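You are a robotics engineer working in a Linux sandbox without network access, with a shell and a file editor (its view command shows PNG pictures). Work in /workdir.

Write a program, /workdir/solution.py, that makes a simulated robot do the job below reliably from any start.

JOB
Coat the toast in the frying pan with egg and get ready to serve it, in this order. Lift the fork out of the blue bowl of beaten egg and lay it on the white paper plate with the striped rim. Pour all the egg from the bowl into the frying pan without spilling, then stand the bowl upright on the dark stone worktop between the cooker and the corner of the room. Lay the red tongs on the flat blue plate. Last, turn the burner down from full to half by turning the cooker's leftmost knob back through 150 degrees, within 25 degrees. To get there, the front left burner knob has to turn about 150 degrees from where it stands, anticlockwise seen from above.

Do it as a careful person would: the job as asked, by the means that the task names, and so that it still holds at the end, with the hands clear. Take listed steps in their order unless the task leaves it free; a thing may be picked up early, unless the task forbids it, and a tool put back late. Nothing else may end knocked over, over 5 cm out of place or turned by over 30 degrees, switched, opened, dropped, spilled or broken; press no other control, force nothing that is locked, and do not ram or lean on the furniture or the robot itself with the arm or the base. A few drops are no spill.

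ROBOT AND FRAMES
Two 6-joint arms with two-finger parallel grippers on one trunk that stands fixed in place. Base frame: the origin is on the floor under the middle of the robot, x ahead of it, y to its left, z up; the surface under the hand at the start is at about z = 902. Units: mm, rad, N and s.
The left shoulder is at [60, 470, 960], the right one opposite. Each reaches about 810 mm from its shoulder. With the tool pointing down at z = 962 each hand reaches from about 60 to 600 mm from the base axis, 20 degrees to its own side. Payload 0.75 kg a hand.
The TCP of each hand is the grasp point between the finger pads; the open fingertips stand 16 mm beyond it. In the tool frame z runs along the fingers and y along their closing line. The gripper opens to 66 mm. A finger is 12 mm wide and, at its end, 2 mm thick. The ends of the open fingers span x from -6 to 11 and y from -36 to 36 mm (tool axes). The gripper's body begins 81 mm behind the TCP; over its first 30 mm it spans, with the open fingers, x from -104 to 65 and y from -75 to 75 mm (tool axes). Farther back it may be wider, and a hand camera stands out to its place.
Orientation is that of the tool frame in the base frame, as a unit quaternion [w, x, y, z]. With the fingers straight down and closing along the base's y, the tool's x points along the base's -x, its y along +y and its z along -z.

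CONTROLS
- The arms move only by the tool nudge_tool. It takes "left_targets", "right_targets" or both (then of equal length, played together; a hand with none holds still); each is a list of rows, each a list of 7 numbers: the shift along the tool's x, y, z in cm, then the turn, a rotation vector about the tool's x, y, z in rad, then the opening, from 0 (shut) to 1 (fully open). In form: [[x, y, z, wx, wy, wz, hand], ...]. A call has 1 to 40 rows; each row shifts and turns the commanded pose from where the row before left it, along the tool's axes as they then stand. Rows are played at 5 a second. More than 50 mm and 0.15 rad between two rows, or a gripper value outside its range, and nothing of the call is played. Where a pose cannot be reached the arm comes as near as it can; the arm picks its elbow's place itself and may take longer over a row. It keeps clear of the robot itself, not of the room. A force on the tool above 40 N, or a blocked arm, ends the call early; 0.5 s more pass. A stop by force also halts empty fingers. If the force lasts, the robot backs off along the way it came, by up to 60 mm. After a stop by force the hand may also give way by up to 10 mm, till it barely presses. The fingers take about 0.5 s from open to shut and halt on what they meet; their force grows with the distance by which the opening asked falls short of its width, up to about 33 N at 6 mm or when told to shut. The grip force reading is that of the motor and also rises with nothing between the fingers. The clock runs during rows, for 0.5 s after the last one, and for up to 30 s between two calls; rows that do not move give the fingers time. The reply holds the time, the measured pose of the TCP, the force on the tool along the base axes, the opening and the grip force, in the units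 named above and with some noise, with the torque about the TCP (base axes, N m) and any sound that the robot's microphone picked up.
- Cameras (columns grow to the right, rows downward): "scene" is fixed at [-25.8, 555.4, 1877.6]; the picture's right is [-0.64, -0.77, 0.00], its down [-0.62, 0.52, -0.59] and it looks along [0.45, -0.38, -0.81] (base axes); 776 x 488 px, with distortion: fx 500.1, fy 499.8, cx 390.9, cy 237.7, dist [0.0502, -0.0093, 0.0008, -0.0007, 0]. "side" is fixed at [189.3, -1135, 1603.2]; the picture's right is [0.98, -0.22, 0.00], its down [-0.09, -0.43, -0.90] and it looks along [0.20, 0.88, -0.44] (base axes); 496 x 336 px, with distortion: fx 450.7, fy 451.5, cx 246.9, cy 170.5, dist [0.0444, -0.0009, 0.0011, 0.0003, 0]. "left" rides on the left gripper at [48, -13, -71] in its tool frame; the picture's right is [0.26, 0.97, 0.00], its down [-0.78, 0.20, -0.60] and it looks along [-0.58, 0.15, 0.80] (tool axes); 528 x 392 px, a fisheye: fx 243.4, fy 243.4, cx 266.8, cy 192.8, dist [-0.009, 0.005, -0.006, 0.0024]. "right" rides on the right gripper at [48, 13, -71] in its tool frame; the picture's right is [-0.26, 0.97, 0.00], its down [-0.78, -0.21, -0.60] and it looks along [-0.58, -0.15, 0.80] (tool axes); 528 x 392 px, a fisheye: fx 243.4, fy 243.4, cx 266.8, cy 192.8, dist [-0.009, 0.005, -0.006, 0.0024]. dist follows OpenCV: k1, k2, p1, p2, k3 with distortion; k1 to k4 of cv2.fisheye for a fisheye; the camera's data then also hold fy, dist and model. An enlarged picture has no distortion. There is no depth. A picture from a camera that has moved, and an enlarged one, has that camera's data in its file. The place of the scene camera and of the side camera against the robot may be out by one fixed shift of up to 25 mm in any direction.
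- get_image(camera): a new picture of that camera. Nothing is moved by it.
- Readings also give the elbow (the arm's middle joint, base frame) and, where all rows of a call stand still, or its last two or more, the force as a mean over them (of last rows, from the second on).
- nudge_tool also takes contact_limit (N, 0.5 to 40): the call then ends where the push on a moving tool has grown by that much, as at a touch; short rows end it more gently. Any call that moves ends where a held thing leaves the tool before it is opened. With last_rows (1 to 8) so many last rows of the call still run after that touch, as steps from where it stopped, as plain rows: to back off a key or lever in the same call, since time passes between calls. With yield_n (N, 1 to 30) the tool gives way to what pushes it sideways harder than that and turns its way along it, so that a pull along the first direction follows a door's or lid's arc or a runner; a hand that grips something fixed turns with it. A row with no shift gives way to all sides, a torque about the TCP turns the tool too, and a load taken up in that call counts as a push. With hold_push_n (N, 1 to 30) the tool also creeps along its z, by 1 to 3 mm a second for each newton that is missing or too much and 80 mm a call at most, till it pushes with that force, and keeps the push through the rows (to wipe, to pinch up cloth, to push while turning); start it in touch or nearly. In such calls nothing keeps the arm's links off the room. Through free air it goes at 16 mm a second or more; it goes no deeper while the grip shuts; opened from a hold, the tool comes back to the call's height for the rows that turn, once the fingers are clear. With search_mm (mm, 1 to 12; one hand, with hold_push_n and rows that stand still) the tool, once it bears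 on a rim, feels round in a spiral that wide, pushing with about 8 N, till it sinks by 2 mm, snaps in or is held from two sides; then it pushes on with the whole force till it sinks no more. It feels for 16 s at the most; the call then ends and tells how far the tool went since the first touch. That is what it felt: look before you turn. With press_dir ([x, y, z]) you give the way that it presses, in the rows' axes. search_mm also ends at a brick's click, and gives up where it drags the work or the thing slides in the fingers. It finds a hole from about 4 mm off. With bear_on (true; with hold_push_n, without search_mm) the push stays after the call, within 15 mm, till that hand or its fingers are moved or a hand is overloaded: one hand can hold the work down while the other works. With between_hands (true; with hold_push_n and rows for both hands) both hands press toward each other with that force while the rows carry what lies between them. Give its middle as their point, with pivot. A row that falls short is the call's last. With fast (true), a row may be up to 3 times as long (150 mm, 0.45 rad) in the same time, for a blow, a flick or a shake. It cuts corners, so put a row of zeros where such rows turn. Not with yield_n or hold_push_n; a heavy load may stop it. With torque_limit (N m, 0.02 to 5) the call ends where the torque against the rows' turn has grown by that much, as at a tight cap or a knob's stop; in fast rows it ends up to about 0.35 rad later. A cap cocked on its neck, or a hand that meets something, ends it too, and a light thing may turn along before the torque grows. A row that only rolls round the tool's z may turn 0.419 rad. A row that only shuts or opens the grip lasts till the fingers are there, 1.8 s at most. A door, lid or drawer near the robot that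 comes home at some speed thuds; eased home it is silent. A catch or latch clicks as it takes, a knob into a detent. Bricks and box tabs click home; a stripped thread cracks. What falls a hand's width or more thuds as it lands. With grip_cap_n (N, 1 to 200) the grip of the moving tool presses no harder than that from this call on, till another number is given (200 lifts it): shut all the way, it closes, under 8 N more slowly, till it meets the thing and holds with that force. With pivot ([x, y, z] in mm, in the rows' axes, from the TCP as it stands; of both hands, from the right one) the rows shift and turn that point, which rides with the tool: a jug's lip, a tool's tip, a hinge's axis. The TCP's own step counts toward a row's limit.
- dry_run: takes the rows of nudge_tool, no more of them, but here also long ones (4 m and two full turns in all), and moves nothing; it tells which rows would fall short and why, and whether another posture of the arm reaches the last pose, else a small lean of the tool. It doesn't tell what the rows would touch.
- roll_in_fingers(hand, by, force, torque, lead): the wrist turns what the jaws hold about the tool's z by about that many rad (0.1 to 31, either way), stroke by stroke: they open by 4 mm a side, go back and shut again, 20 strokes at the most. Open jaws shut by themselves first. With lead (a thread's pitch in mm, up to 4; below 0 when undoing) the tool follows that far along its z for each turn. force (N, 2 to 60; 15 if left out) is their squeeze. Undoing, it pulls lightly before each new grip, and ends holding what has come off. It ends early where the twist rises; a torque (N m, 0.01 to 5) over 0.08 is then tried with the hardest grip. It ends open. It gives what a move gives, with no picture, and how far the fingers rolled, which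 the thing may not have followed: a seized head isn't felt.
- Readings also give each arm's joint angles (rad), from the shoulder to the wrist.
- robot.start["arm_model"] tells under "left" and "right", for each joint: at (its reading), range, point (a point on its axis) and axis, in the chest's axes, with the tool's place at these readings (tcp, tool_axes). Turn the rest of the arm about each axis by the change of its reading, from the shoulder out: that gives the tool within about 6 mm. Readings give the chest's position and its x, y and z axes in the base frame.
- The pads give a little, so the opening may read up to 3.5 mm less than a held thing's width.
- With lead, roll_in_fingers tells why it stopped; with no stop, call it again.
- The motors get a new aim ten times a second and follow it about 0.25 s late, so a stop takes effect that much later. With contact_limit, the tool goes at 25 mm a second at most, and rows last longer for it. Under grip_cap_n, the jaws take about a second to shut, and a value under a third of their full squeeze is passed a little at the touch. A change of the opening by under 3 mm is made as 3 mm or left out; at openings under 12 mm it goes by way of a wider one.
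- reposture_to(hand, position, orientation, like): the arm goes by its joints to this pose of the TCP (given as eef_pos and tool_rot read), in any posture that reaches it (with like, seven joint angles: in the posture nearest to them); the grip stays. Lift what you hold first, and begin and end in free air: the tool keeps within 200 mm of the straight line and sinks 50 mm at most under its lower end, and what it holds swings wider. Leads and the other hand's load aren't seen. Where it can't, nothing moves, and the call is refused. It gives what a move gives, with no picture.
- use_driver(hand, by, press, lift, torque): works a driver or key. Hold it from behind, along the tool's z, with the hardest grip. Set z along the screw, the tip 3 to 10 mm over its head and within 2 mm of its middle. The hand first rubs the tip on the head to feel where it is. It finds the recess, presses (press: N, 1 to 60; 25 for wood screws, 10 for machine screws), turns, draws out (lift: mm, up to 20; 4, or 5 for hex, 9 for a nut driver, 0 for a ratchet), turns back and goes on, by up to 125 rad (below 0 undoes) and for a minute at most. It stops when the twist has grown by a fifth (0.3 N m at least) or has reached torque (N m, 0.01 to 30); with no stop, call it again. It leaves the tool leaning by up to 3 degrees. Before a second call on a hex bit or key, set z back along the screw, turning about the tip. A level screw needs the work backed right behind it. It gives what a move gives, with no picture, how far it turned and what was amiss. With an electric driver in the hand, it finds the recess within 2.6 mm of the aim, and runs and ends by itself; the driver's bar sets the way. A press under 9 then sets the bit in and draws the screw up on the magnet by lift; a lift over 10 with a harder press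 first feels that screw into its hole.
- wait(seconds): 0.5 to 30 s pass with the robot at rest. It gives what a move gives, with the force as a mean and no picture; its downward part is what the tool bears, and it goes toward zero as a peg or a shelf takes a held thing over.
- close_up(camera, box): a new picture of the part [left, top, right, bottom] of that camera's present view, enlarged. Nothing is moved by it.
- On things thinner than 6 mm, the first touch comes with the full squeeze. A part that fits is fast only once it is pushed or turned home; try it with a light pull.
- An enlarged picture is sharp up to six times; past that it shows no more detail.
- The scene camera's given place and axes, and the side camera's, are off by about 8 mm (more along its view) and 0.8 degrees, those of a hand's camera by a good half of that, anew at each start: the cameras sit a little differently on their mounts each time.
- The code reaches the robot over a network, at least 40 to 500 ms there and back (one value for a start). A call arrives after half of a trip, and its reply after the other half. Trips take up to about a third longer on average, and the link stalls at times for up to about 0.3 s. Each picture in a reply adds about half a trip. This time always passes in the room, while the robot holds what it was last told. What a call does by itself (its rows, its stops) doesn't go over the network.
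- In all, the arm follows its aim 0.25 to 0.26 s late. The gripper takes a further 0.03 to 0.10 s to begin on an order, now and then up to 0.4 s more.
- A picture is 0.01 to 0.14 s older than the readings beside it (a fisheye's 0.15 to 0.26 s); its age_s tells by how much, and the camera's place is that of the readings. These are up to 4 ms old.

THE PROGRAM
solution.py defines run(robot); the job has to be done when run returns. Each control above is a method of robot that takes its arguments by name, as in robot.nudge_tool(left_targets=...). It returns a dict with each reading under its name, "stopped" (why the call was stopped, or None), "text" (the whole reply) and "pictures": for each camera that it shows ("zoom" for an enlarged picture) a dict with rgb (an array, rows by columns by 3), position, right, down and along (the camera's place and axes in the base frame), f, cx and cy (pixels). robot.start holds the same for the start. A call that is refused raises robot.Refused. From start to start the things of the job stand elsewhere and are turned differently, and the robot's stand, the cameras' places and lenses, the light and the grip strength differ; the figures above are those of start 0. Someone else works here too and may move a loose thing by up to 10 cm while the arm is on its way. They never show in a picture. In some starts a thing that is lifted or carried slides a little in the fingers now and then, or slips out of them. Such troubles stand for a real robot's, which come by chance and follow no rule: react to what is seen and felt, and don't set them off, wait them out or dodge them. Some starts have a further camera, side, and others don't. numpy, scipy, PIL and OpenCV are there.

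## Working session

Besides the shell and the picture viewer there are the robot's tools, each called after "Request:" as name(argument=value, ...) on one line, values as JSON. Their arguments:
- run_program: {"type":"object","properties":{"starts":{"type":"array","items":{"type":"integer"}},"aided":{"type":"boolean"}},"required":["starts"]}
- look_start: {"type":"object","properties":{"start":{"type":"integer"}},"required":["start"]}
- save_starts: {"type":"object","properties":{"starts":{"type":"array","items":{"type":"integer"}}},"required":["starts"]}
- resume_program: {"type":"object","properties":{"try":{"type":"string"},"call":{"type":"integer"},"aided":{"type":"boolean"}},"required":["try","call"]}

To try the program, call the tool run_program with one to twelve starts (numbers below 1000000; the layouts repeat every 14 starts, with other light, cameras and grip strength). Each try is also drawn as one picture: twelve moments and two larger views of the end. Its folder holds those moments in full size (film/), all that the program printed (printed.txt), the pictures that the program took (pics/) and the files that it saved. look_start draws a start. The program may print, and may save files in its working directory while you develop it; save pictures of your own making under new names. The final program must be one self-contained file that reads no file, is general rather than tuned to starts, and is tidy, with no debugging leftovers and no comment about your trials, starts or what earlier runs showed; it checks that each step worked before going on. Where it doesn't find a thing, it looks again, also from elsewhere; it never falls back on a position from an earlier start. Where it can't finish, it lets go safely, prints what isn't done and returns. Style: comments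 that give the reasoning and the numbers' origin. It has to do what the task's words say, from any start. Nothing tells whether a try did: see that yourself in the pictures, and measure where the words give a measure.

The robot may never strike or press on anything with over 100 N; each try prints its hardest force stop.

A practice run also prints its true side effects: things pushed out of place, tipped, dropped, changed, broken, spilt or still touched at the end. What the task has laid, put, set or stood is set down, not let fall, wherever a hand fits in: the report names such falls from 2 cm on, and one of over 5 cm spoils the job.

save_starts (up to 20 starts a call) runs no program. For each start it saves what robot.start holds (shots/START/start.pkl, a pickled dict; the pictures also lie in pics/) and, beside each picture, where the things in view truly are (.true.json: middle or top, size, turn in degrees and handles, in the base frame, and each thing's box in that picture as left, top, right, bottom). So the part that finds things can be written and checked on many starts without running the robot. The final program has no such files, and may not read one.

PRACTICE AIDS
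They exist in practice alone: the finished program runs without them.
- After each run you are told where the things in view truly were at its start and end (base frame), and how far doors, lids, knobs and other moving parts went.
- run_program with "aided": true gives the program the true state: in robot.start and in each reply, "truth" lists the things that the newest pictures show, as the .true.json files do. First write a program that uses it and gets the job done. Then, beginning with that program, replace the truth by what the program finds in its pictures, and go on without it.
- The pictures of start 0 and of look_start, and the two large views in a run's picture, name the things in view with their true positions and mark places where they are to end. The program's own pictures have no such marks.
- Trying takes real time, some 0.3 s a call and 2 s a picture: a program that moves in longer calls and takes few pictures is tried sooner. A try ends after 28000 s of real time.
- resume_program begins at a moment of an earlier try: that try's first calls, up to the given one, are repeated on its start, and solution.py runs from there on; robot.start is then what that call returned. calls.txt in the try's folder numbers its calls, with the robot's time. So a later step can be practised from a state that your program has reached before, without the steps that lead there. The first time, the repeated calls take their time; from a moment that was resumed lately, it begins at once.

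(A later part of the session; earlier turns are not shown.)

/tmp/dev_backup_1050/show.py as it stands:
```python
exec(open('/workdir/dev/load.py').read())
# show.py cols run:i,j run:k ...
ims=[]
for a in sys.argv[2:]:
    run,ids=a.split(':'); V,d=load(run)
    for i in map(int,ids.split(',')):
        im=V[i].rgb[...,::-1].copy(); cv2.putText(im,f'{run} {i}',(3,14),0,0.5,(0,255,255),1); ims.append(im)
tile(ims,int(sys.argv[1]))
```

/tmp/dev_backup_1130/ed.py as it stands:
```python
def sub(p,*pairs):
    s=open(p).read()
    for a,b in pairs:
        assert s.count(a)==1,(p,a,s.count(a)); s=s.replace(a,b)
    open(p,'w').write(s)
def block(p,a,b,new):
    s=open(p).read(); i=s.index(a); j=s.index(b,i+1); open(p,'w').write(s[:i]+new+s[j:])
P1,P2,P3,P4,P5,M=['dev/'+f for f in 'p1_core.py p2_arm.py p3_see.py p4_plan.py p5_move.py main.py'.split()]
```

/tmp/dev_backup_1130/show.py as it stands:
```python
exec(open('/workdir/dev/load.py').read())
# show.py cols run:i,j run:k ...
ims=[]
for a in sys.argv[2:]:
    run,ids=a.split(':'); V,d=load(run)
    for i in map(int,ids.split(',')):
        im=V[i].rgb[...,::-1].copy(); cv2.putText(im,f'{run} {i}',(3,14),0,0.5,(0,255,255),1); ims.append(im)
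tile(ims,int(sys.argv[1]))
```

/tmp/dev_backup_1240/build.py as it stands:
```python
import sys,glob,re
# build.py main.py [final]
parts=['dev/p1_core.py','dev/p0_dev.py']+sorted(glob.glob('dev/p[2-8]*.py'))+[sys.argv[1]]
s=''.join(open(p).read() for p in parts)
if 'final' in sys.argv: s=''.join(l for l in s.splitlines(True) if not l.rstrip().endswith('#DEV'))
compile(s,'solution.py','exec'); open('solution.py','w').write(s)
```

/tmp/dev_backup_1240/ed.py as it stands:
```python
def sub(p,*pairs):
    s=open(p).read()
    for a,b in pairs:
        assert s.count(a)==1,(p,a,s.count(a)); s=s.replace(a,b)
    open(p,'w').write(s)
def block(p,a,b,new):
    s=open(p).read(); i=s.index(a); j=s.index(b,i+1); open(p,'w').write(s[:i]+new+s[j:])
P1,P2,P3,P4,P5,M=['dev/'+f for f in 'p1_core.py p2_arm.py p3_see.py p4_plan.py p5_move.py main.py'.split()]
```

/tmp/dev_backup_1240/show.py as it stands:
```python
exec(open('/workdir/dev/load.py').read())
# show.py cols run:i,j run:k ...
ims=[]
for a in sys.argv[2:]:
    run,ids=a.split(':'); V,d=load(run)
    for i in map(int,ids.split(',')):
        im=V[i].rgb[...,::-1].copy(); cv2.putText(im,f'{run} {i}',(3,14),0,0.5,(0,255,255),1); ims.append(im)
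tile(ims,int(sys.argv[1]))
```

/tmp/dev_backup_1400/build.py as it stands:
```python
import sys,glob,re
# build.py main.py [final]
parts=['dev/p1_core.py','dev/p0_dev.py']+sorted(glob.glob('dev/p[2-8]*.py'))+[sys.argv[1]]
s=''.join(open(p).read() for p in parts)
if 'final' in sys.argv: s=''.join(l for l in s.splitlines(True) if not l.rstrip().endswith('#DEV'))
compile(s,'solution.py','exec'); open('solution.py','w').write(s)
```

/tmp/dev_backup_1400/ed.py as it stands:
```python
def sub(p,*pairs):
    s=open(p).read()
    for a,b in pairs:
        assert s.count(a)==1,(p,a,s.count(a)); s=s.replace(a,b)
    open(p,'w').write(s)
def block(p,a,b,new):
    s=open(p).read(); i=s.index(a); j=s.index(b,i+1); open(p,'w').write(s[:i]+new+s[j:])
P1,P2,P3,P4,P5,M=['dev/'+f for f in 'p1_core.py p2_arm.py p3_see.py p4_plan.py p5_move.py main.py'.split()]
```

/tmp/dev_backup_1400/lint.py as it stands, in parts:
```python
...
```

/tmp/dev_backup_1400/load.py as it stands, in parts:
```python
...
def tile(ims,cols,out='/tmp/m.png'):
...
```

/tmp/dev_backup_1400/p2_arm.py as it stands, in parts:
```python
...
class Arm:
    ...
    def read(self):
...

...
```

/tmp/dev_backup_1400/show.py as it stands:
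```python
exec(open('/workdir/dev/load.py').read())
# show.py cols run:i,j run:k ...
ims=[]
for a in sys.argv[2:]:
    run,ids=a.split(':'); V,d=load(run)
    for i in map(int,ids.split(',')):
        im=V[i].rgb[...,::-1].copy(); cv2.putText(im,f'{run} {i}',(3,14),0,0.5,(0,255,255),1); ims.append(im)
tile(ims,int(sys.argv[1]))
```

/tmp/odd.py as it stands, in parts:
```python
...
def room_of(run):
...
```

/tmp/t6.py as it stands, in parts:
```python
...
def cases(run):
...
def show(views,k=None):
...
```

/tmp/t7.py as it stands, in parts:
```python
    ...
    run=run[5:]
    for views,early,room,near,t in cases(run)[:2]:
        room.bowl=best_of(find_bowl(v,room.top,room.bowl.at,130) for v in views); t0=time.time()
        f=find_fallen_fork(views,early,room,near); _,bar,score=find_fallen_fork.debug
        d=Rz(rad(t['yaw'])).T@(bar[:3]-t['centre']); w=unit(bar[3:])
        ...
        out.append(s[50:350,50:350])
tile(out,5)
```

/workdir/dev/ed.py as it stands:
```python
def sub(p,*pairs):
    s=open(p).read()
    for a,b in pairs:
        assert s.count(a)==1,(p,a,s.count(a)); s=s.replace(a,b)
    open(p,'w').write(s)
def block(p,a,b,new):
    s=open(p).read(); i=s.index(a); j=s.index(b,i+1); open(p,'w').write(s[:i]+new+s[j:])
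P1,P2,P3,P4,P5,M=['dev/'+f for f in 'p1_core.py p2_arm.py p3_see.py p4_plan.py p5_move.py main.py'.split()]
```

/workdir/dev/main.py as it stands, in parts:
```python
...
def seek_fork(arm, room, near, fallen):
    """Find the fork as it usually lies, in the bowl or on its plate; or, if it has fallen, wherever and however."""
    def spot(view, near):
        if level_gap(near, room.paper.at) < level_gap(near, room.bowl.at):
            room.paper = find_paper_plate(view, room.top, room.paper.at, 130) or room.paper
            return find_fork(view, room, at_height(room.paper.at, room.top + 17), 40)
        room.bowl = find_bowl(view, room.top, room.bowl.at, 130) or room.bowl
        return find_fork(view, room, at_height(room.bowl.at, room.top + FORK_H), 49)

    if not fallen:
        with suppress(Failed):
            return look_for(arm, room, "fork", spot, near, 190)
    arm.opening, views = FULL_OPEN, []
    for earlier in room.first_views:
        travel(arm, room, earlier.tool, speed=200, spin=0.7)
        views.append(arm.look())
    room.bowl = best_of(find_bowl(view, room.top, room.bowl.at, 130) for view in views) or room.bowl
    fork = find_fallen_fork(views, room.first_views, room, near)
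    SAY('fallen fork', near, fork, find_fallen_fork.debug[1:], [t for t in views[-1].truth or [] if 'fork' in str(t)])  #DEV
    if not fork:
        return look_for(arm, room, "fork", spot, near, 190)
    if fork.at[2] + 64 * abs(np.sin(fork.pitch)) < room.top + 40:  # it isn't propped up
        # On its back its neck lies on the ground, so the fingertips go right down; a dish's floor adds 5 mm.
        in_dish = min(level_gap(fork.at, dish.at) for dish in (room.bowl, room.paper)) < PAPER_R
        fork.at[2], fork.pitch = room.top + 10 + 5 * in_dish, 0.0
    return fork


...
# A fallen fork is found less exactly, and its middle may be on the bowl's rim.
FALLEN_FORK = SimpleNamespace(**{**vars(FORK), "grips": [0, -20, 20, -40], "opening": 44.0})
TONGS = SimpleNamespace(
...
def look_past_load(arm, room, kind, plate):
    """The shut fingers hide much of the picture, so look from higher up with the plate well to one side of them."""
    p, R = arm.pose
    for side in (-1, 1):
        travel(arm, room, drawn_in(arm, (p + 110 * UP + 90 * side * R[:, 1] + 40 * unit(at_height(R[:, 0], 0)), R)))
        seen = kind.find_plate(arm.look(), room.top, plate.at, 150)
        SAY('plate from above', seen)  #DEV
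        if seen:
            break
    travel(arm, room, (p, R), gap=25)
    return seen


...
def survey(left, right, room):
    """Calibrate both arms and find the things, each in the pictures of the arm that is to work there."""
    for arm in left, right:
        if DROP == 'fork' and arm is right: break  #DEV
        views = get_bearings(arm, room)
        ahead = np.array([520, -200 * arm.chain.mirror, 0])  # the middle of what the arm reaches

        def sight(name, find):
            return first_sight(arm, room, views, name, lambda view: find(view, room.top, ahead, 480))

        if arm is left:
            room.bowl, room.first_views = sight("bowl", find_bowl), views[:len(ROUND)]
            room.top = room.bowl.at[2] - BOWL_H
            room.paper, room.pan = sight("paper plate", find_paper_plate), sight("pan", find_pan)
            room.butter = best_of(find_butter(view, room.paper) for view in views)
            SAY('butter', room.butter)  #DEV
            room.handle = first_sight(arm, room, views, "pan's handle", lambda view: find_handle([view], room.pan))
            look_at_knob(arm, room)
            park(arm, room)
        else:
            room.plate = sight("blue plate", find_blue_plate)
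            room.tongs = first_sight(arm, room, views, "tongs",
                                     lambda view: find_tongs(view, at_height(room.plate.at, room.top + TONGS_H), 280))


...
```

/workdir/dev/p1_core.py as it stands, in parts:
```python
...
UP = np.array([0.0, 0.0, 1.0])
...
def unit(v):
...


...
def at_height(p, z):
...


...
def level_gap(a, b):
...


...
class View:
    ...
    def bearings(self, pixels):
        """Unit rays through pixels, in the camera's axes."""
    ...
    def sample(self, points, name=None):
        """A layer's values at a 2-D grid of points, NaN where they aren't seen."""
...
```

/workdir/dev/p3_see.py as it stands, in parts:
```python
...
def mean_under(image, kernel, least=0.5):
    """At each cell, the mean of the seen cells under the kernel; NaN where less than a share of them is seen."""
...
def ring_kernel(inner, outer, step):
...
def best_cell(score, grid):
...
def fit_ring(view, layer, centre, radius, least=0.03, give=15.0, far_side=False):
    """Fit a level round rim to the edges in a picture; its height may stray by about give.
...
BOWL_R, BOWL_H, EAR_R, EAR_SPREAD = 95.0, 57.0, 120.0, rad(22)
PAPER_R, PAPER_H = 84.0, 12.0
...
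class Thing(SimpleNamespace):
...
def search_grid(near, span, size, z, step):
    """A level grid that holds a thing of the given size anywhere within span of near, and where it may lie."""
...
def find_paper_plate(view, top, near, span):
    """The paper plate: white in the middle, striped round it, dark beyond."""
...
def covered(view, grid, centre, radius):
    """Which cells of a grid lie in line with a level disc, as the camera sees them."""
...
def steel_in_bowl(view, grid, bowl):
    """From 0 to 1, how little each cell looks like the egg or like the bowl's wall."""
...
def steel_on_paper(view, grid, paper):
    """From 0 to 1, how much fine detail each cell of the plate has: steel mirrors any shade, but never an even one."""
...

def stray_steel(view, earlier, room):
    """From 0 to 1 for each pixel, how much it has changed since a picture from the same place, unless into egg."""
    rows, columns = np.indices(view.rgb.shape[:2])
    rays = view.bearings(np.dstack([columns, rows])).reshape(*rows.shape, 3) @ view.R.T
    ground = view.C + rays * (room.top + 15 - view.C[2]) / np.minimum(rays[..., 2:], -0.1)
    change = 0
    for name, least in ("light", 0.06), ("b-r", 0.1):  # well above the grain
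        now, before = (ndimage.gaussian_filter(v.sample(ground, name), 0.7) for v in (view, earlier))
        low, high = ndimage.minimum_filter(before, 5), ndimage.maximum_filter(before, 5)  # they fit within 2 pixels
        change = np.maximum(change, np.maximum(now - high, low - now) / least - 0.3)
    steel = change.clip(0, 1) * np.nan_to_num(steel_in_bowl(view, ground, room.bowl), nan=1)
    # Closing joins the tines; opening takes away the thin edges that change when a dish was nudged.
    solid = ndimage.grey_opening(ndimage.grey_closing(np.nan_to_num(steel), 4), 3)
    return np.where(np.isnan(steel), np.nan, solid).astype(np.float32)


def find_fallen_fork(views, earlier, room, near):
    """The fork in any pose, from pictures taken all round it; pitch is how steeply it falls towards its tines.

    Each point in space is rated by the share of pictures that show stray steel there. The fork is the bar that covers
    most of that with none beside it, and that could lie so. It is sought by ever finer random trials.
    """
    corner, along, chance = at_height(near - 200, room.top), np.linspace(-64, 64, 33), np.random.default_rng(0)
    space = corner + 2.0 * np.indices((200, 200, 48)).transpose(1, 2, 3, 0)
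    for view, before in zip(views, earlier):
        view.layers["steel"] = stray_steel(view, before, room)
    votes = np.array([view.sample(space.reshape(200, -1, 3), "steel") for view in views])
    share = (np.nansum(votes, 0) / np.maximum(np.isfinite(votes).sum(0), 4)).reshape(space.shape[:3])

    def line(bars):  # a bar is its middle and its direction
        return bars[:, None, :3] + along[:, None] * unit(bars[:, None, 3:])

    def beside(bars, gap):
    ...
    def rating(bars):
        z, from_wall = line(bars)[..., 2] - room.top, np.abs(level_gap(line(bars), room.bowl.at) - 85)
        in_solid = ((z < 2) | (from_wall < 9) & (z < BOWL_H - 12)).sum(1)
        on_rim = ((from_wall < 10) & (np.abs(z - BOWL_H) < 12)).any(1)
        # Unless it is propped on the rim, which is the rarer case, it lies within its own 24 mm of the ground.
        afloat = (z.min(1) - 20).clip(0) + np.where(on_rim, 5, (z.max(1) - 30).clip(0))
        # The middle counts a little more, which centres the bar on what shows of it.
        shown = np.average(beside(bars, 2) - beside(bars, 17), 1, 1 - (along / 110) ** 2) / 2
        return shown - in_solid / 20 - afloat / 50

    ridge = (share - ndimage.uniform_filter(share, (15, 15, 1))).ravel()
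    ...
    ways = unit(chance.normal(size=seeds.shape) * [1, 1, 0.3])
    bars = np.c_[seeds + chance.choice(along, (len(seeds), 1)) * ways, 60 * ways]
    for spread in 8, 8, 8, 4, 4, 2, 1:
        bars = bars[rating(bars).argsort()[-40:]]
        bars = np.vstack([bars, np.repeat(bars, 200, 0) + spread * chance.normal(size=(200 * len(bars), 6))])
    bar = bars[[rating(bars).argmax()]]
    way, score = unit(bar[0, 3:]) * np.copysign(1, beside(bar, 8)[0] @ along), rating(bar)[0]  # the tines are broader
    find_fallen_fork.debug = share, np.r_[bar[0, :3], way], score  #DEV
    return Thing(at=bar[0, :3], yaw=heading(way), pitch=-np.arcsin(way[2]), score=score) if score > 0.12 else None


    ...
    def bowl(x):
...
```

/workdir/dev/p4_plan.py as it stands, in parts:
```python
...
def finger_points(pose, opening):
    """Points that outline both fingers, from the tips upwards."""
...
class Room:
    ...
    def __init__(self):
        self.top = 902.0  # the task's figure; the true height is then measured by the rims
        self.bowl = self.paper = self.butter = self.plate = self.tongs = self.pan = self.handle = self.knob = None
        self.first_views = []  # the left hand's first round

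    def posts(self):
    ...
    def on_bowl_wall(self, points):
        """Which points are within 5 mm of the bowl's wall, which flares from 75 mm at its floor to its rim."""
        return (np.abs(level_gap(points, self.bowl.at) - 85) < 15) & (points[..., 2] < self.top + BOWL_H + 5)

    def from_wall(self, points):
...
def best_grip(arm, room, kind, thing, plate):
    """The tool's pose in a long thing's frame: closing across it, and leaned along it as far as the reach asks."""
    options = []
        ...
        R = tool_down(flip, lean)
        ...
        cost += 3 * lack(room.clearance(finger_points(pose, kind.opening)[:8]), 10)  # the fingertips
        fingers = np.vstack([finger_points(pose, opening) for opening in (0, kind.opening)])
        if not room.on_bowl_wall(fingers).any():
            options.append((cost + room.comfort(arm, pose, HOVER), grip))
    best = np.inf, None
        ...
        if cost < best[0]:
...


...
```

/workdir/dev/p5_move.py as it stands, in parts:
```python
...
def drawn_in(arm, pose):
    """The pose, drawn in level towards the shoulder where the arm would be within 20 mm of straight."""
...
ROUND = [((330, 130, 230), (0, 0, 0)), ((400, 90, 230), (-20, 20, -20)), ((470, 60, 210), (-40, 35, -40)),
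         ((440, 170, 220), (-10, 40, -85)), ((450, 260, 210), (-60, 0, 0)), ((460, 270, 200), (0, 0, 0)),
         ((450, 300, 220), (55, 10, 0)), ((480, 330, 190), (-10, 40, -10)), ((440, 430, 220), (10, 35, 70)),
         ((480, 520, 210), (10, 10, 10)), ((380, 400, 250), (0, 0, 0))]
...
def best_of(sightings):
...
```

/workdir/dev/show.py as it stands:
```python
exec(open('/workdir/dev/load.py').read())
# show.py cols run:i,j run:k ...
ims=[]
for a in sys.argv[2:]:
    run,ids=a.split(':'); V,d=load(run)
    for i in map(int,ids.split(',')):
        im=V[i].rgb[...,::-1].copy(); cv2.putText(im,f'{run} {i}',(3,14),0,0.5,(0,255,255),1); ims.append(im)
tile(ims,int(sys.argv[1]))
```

View /tmp/m.png

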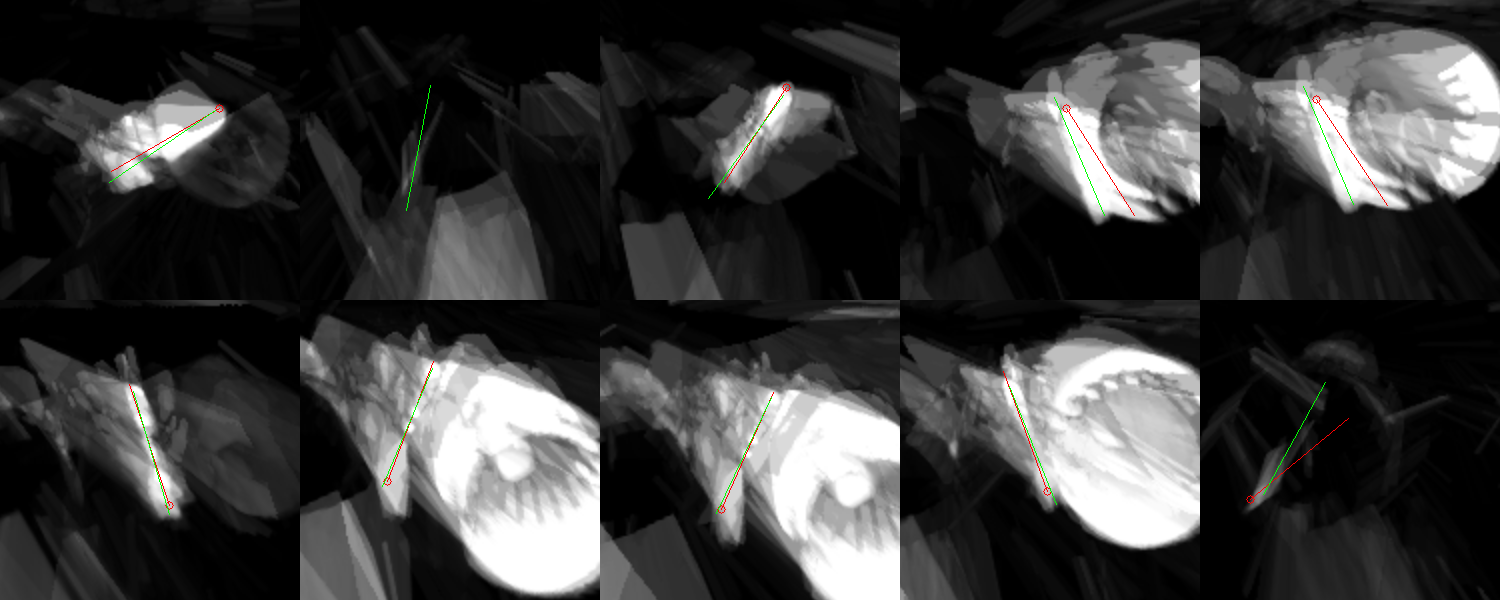

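```bash
cd /workdir && cat > /tmp/e.py <<'EOF'
exec(open('dev/ed.py').read())
block(P3,'def stray_steel(','def find_fallen_fork','''def stray_steel(view, earlier, room):
    """From 0 to 1 for each pixel, how much it looks like steel that a picture from the same place didn't show.

    The egg's middle and the plate's floor are plain enough to do without that picture, and a falling fork often
    shifts the light plate.
    """
    rows, columns = np.indices(view.rgb.shape[:2])
    rays = view.bearings(np.dstack([columns, rows])).reshape(*rows.shape, 3) @ view.R.T
    ground = view.C + rays * (room.top + 15 - view.C[2]) / np.minimum(rays[..., 2:], -0.1)
    now, before = (ndimage.gaussian_filter(v.sample(ground, "light"), 0.7) for v in (view, earlier))
    low, high = ndimage.minimum_filter(before, 5), ndimage.maximum_filter(before, 5)  # the two fit within 2 pixels
    steel = np.clip(np.maximum(now - high, low - now) / 0.06 - 0.3, 0, 1)  # well above the grain
    steel[level_gap(ground, room.bowl.at) < 58] = 1
    steel *= np.nan_to_num(steel_in_bowl(view, ground, room.bowl), nan=1)
    for paper in room.first_paper, room.paper:
        steel[covered(view, ground, paper.at, PAPER_R + 4) & ~covered(view, ground, room.bowl.at, BOWL_R)] = np.nan
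    steel = np.fmax(steel, steel_on_paper(view, ground, room.paper))
    solid = ndimage.grey_closing(np.nan_to_num(steel), 4)  # joins the tines
    return np.where(np.isnan(steel + now), np.nan, solid).astype(np.float32)


''')
sub(P3,("        return shown - in_solid / 20 - afloat / 50\n","        return shown - in_solid / 20 - afloat / 50 - (level_gap(bars[:, :3], near) - 90).clip(0) / 200  # its bounce\n"),
 ("if score > 0.12 else","if score > 0.1 else"))
sub(P4,("        self.first_views = []  # the left hand's first round\n","        self.first_views = self.first_paper = None  # the left hand's first round, and the paper plate in it\n"),
("""        fingers = np.vstack([finger_points(pose, opening) for opening in (0, kind.opening)])
        if not room.on_bowl_wall(fingers).any():
""","""        cost += 10 * room.on_bowl_wall(finger_points(pose, kind.opening)).sum()
        if not room.on_bowl_wall(finger_points(pose, 0)).any():  # or they would take the bowl
"""),
("""        \"\"\"Which points are within 5 mm of the bowl's wall, which flares from 75 mm at its floor to its rim.\"\"\"
        return (np.abs(level_gap(points, self.bowl.at) - 85) < 15) & (points[..., 2] < self.top + BOWL_H + 5)
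""","""        \"\"\"Which points are within 10 mm of the middle of the bowl's flaring wall.\"\"\"
        z = points[..., 2] - self.top
        return (np.abs(level_gap(points, self.bowl.at) - np.interp(z, [0, BOWL_H], [77, 91])) < 10) & (z < BOWL_H + 5)
"""))
sub(M,("""            room.bowl, room.first_views = sight("bowl", find_bowl), views[:len(ROUND)]
""","""            room.bowl = sight("bowl", find_bowl)
"""),("""            room.butter = best_of(""","""            room.first_views, room.first_paper = views[:len(ROUND)], room.paper
            room.butter = best_of("""),
("    fork = find_fallen_fork(views, room.first_views, room, near)","    room.paper = best_of(find_paper_plate(view, room.top, room.paper.at, 130) for view in views) or room.paper\n    fork = find_fallen_fork(views, room, near)"),
('"opening": 44.0','"opening": 36.0'))
sub(P3,("def find_fallen_fork(views, earlier, room, near):","def find_fallen_fork(views, room, near):"),("zip(views, earlier):","zip(views, room.first_views):"),
 ("from pictures taken all round it; pitch","from the first round's pictures taken again; pitch"))
sub('/tmp/t7.py',("        f=find_fallen_fork(views,early,room,near)","        room.first_views=early; room.first_paper=room.first_paper or room.paper; room.paper=best_of(find_paper_plate(v,room.top,room.paper.at,130) for v in views) or room.paper\n        f=find_fallen_fork(views,room,near)"),("cases(run)[:2]","cases(run)[:1]"),("tile(out,5)","tile(out,6,'/tmp/m'+sys.argv[1]+'.png')"))
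EOF
python3 /tmp/e.py; python3 /tmp/t7.py 018 > /tmp/o1 & python3 /tmp/t7.py 019; wait; cat /tmp/o1; sed -n '/DROP/,$p' runs/019_start32/trace.txt | grep -A22 -m1 "> grip" | cut -c1-150
```

```text
019_start16 score 0.42 off [-5.1 -0.3  5.7] dyaw -5 pitch -12 tilt 1 z 928.0 r 165 6.0s
019_start20 score 0.56 off [7.9 0.1 7.1] dyaw 4 pitch 8 tilt 0 z 930.0 r 4 6.1s
019_start24 score 0.44 off [-12.3   0.2   2.9] dyaw -177 pitch -27 tilt 28 z 961.0 r 62 6.0s
019_start30 score 0.26 off [-7.9 -8.  -7.3] dyaw 177 pitch 0 tilt 0 z 926.0 r 159 5.8s
019_start31 score 0.64 off [-8.3 -0.1 -0.8] dyaw 3 pitch -2 tilt 0 z 926.0 r 166 5.4s
019_start32 score 0.75 off [-7.1  1.1 -5. ] dyaw 2 pitch 1 tilt 169 z 922.0 r 141 5.3s
019_start33 score 0.67 off [-8.5 -1.4 -2.5] dyaw 177 pitch 0 tilt 0 z 926.0 r 159 5.2s
019_start34 score 0.11 off [19.4 22.  14.8] dyaw 149 pitch -6 tilt 87 z 928.0 r 17 6.0s
018_start15 score 0.63 off [-13.1  -0.6   2.3] dyaw 0 pitch 2 tilt 0 z 926.0 r 160 6.1s
018_start16 score 0.57 off [-31.5   2.    2.1] dyaw -9 pitch -13 tilt 33 z 931.0 r 174 6.1s
018_start20 score 0.17 off [10.4 -6.  18.1] dyaw 7 pitch 5 tilt 169 z 926.0 r 24 6.0s
018_start21 score 0.46 off [-10.8  -1.8   3.3] dyaw -178 pitch -25 tilt 25 z 958.0 r 51 5.8s
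018_start24 score 0.50 off [-8.7 -2.1  0.5] dyaw 179 pitch 37 tilt 26 z 954.0 r 112 5.4s
018_start26 score 0.55 off [-6.5 -0.5  1.2] dyaw -177 pitch 6 tilt 0 z 926.0 r 151 5.2s
018_start27 score 0.79 off [-6.3 -1.4 -3.5] dyaw 3 pitch 1 tilt 169 z 922.0 r 179 5.4s
018_start29 score 0.58 off [ 8.7 -0.8  4.3] dyaw 3 pitch 9 tilt 0 z 930.0 r 7 5.9s
  > grip [-40.   0.   5.]
   t=113.4 wall=293 l n=10  p=[ 499.  421. 1007.] off=[-3.3 -3.2 -2.2] rot=[-0.2  0.3  0. ] m=101 F=[-13.   1.  -2.] w=65.9 g=0.0 
   view 27 left wall=299
   t=115.3 wall=301 l n=4  p=[501. 426. 963.] off=[-1.4  1.9 -1. ] rot=[-0.1  0.5  0.1] m=119 F=[ 3. -1.  6.] w=43.8 g=0.0 
   view 28 left wall=304
   t=117.3 wall=306 l n=5  p=[503. 428. 930.] off=[0.6 3.9 0.5] rot=[ 0.3  0.1 -0.2] m=132 F=[ 3.  0. 11.] w=43.8 g=0.1 
   t=118.5 wall=308 l n=2  p=[503. 428. 930.] off=[0.6 3.9 0.4] rot=[ 0.2 -0.  -0.2] m=133 F=[ 4.  0. 13.] w=43.8 g=0.0 
   t=119.6 wall=309 l n=2  p=[503. 427. 930.] off=[0.6 3.7 0.4] rot=[ 0.1 -0.  -0.1] m=133 F=[ 3.  2. 12.] w=43.5 g=0.1 
   t=121.1 wall=314 l n=3  p=[503. 426. 930.] off=[0.8 2.6 0.6] rot=[-0.  -0.2  0.2] m=133 F=[ 2.  2. 10.] w=15.0 g=33.2 
   t=122.6 wall=316 l n=4  p=[504. 420. 946.] off=[ 1.5 -3.4 -3.3] rot=[-0.3  0.4  0.2] m=124 F=[ 1.  0. -9.] w=14.7 g=32.9 
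  > lay 0.897 -29.999
   t=125.6 wall=320 l n=11  p=[ 536.  544. 1006.] off=[ 0.  -0.1  5.6] rot=[ 0.2 -0.6  0.2] m=60 F=[18.  1.  5.] w=14.7 g=33.5 
   view 29 left wall=326
   t=128.5 wall=331 l n=9  p=[ 456.  484. 1113.] off=[-0.4 -1.6 -2.1] rot=[-0.   0.4 -0.2] m=69 F=[ 1.  1. -9.] w=14.7 g=33.2 
   view 30 left wall=335
  > plate from above None
   t=131.2 wall=339 l n=8  p=[ 494.  624. 1115.] off=[ 2.3 -0.1 -1.1] rot=[-0.2  0.1 -0.2] m=21 F=[-24.  -8. -16.] w=14.7 g=33.3 
   view 31 left wall=342
  > plate from above None
   t=133.9 wall=346 l n=8  p=[ 535.  544. 1007.] off=[-0.6  0.2  1.2] rot=[-0.3 -0.4  0.1] m=61 F=[4. 1. 6.] w=14.7 g=32.8 
  > plate None
   t=137.5 wall=351 l n=14  p=[ 502.  424. 1009.] off=[ 0.2  0.4 -0.7] rot=[ 0.1  0.1 -0.3] m=98 F=[20. -2.  4.] w=14.7 g=33.3 
   t=139.4 wall=356 l n=6  p=[501. 424. 945.] off=[-0.9  0.   0.9] rot=[ 0.2 -0.2  0.1] m=129 F=[ 3. -0.  7.] w=14.7 g=33.0 
```

```bash
cd /workdir && python3 dev/show.py 3 019_start32:29,30,31 && cat > /tmp/t9.py <<'EOF'
exec(open('/tmp/odd.py').read().split("if __name__")[0])
V,room=room_of('019_start32')
for i in 29,30,31:
    view=V[i]; top=room.top
    grid, allowed = search_grid(room.paper.at, 150, 105, top + PAPER_H, 2)
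    white = view.sample(grid, "white")
    stripes = np.abs(white - mean_under(white, np.ones((7, 7))))
    s1 = mean_under(white, ring_kernel(0, 55, 2), 0.25) - mean_under(white, ring_kernel(92, 104, 2), 0.25)
    s2=6 * mean_under(stripes, ring_kernel(68, 78, 2), 0.25)
    sc,c=best_cell(np.minimum(s1,s2)+allowed,grid); print(i,sc,c,best_cell(s1+allowed,grid),fit_ring(view,'light',c,PAPER_R,give=6))
EOF
python3 /tmp/t9.py
```

```text
29 0.3873966932296753 [592.9 553.8 925.2] (0.3873966932296753, array([592.9, 553.8, 925.2])) (array([610.9, 560.9, 929.6]), 0.36666666666666664, 0.21212121212121213)
30 0.4067050814628601 [548.9 441.8 925.2] (0.5001744031906128, array([546.9, 409.8, 925.2])) (array([563.1, 473.6, 923.8]), 0.3388888888888889, 0.2459016393442623)
31 0.4381253123283386 [584.9 551.8 925.2] (0.5346789956092834, array([602.9, 551.8, 925.2])) (array([561.7, 538.6, 959. ]), 0.31666666666666665, 0.2807017543859649)
```

View /tmp/m.png

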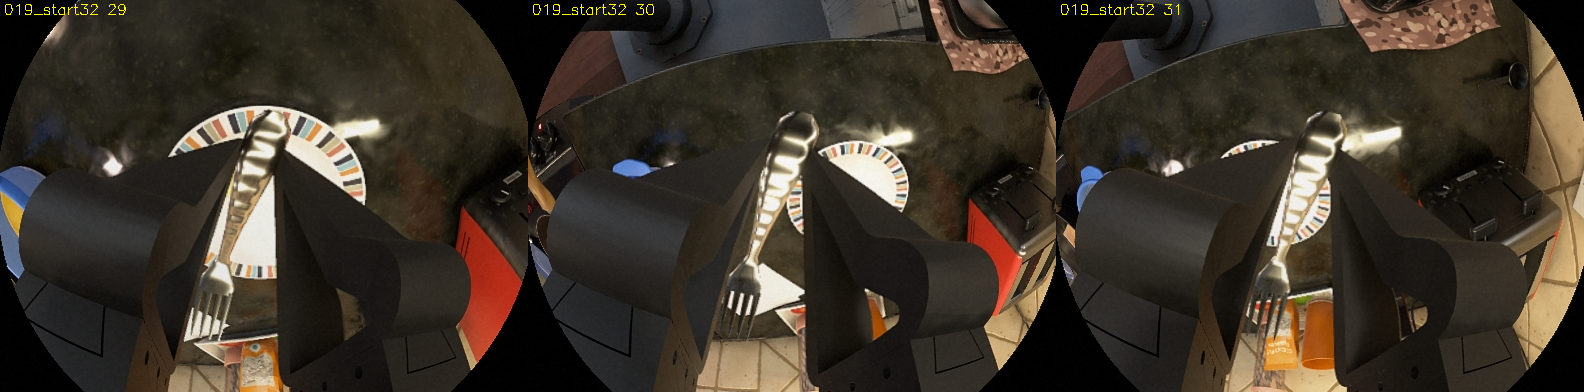

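```bash
cd /workdir && cat > /tmp/e.py <<'EOF'
exec(open('dev/ed.py').read())
sub(M,("drawn_in(arm, (p + 110 * UP + 90 * side * R[:, 1] + 40 * unit(at_height(R[:, 0], 0)), R)))","drawn_in(arm, (plate.at - R @ [-25, 90 * side, 190], R)))"))
EOF
python3 /tmp/e.py; python3 dev/build.py dev/main.py; python3 dev/lint.py | tail -2
```

```text
unused globals ['ys', 'z']
long [805]
```

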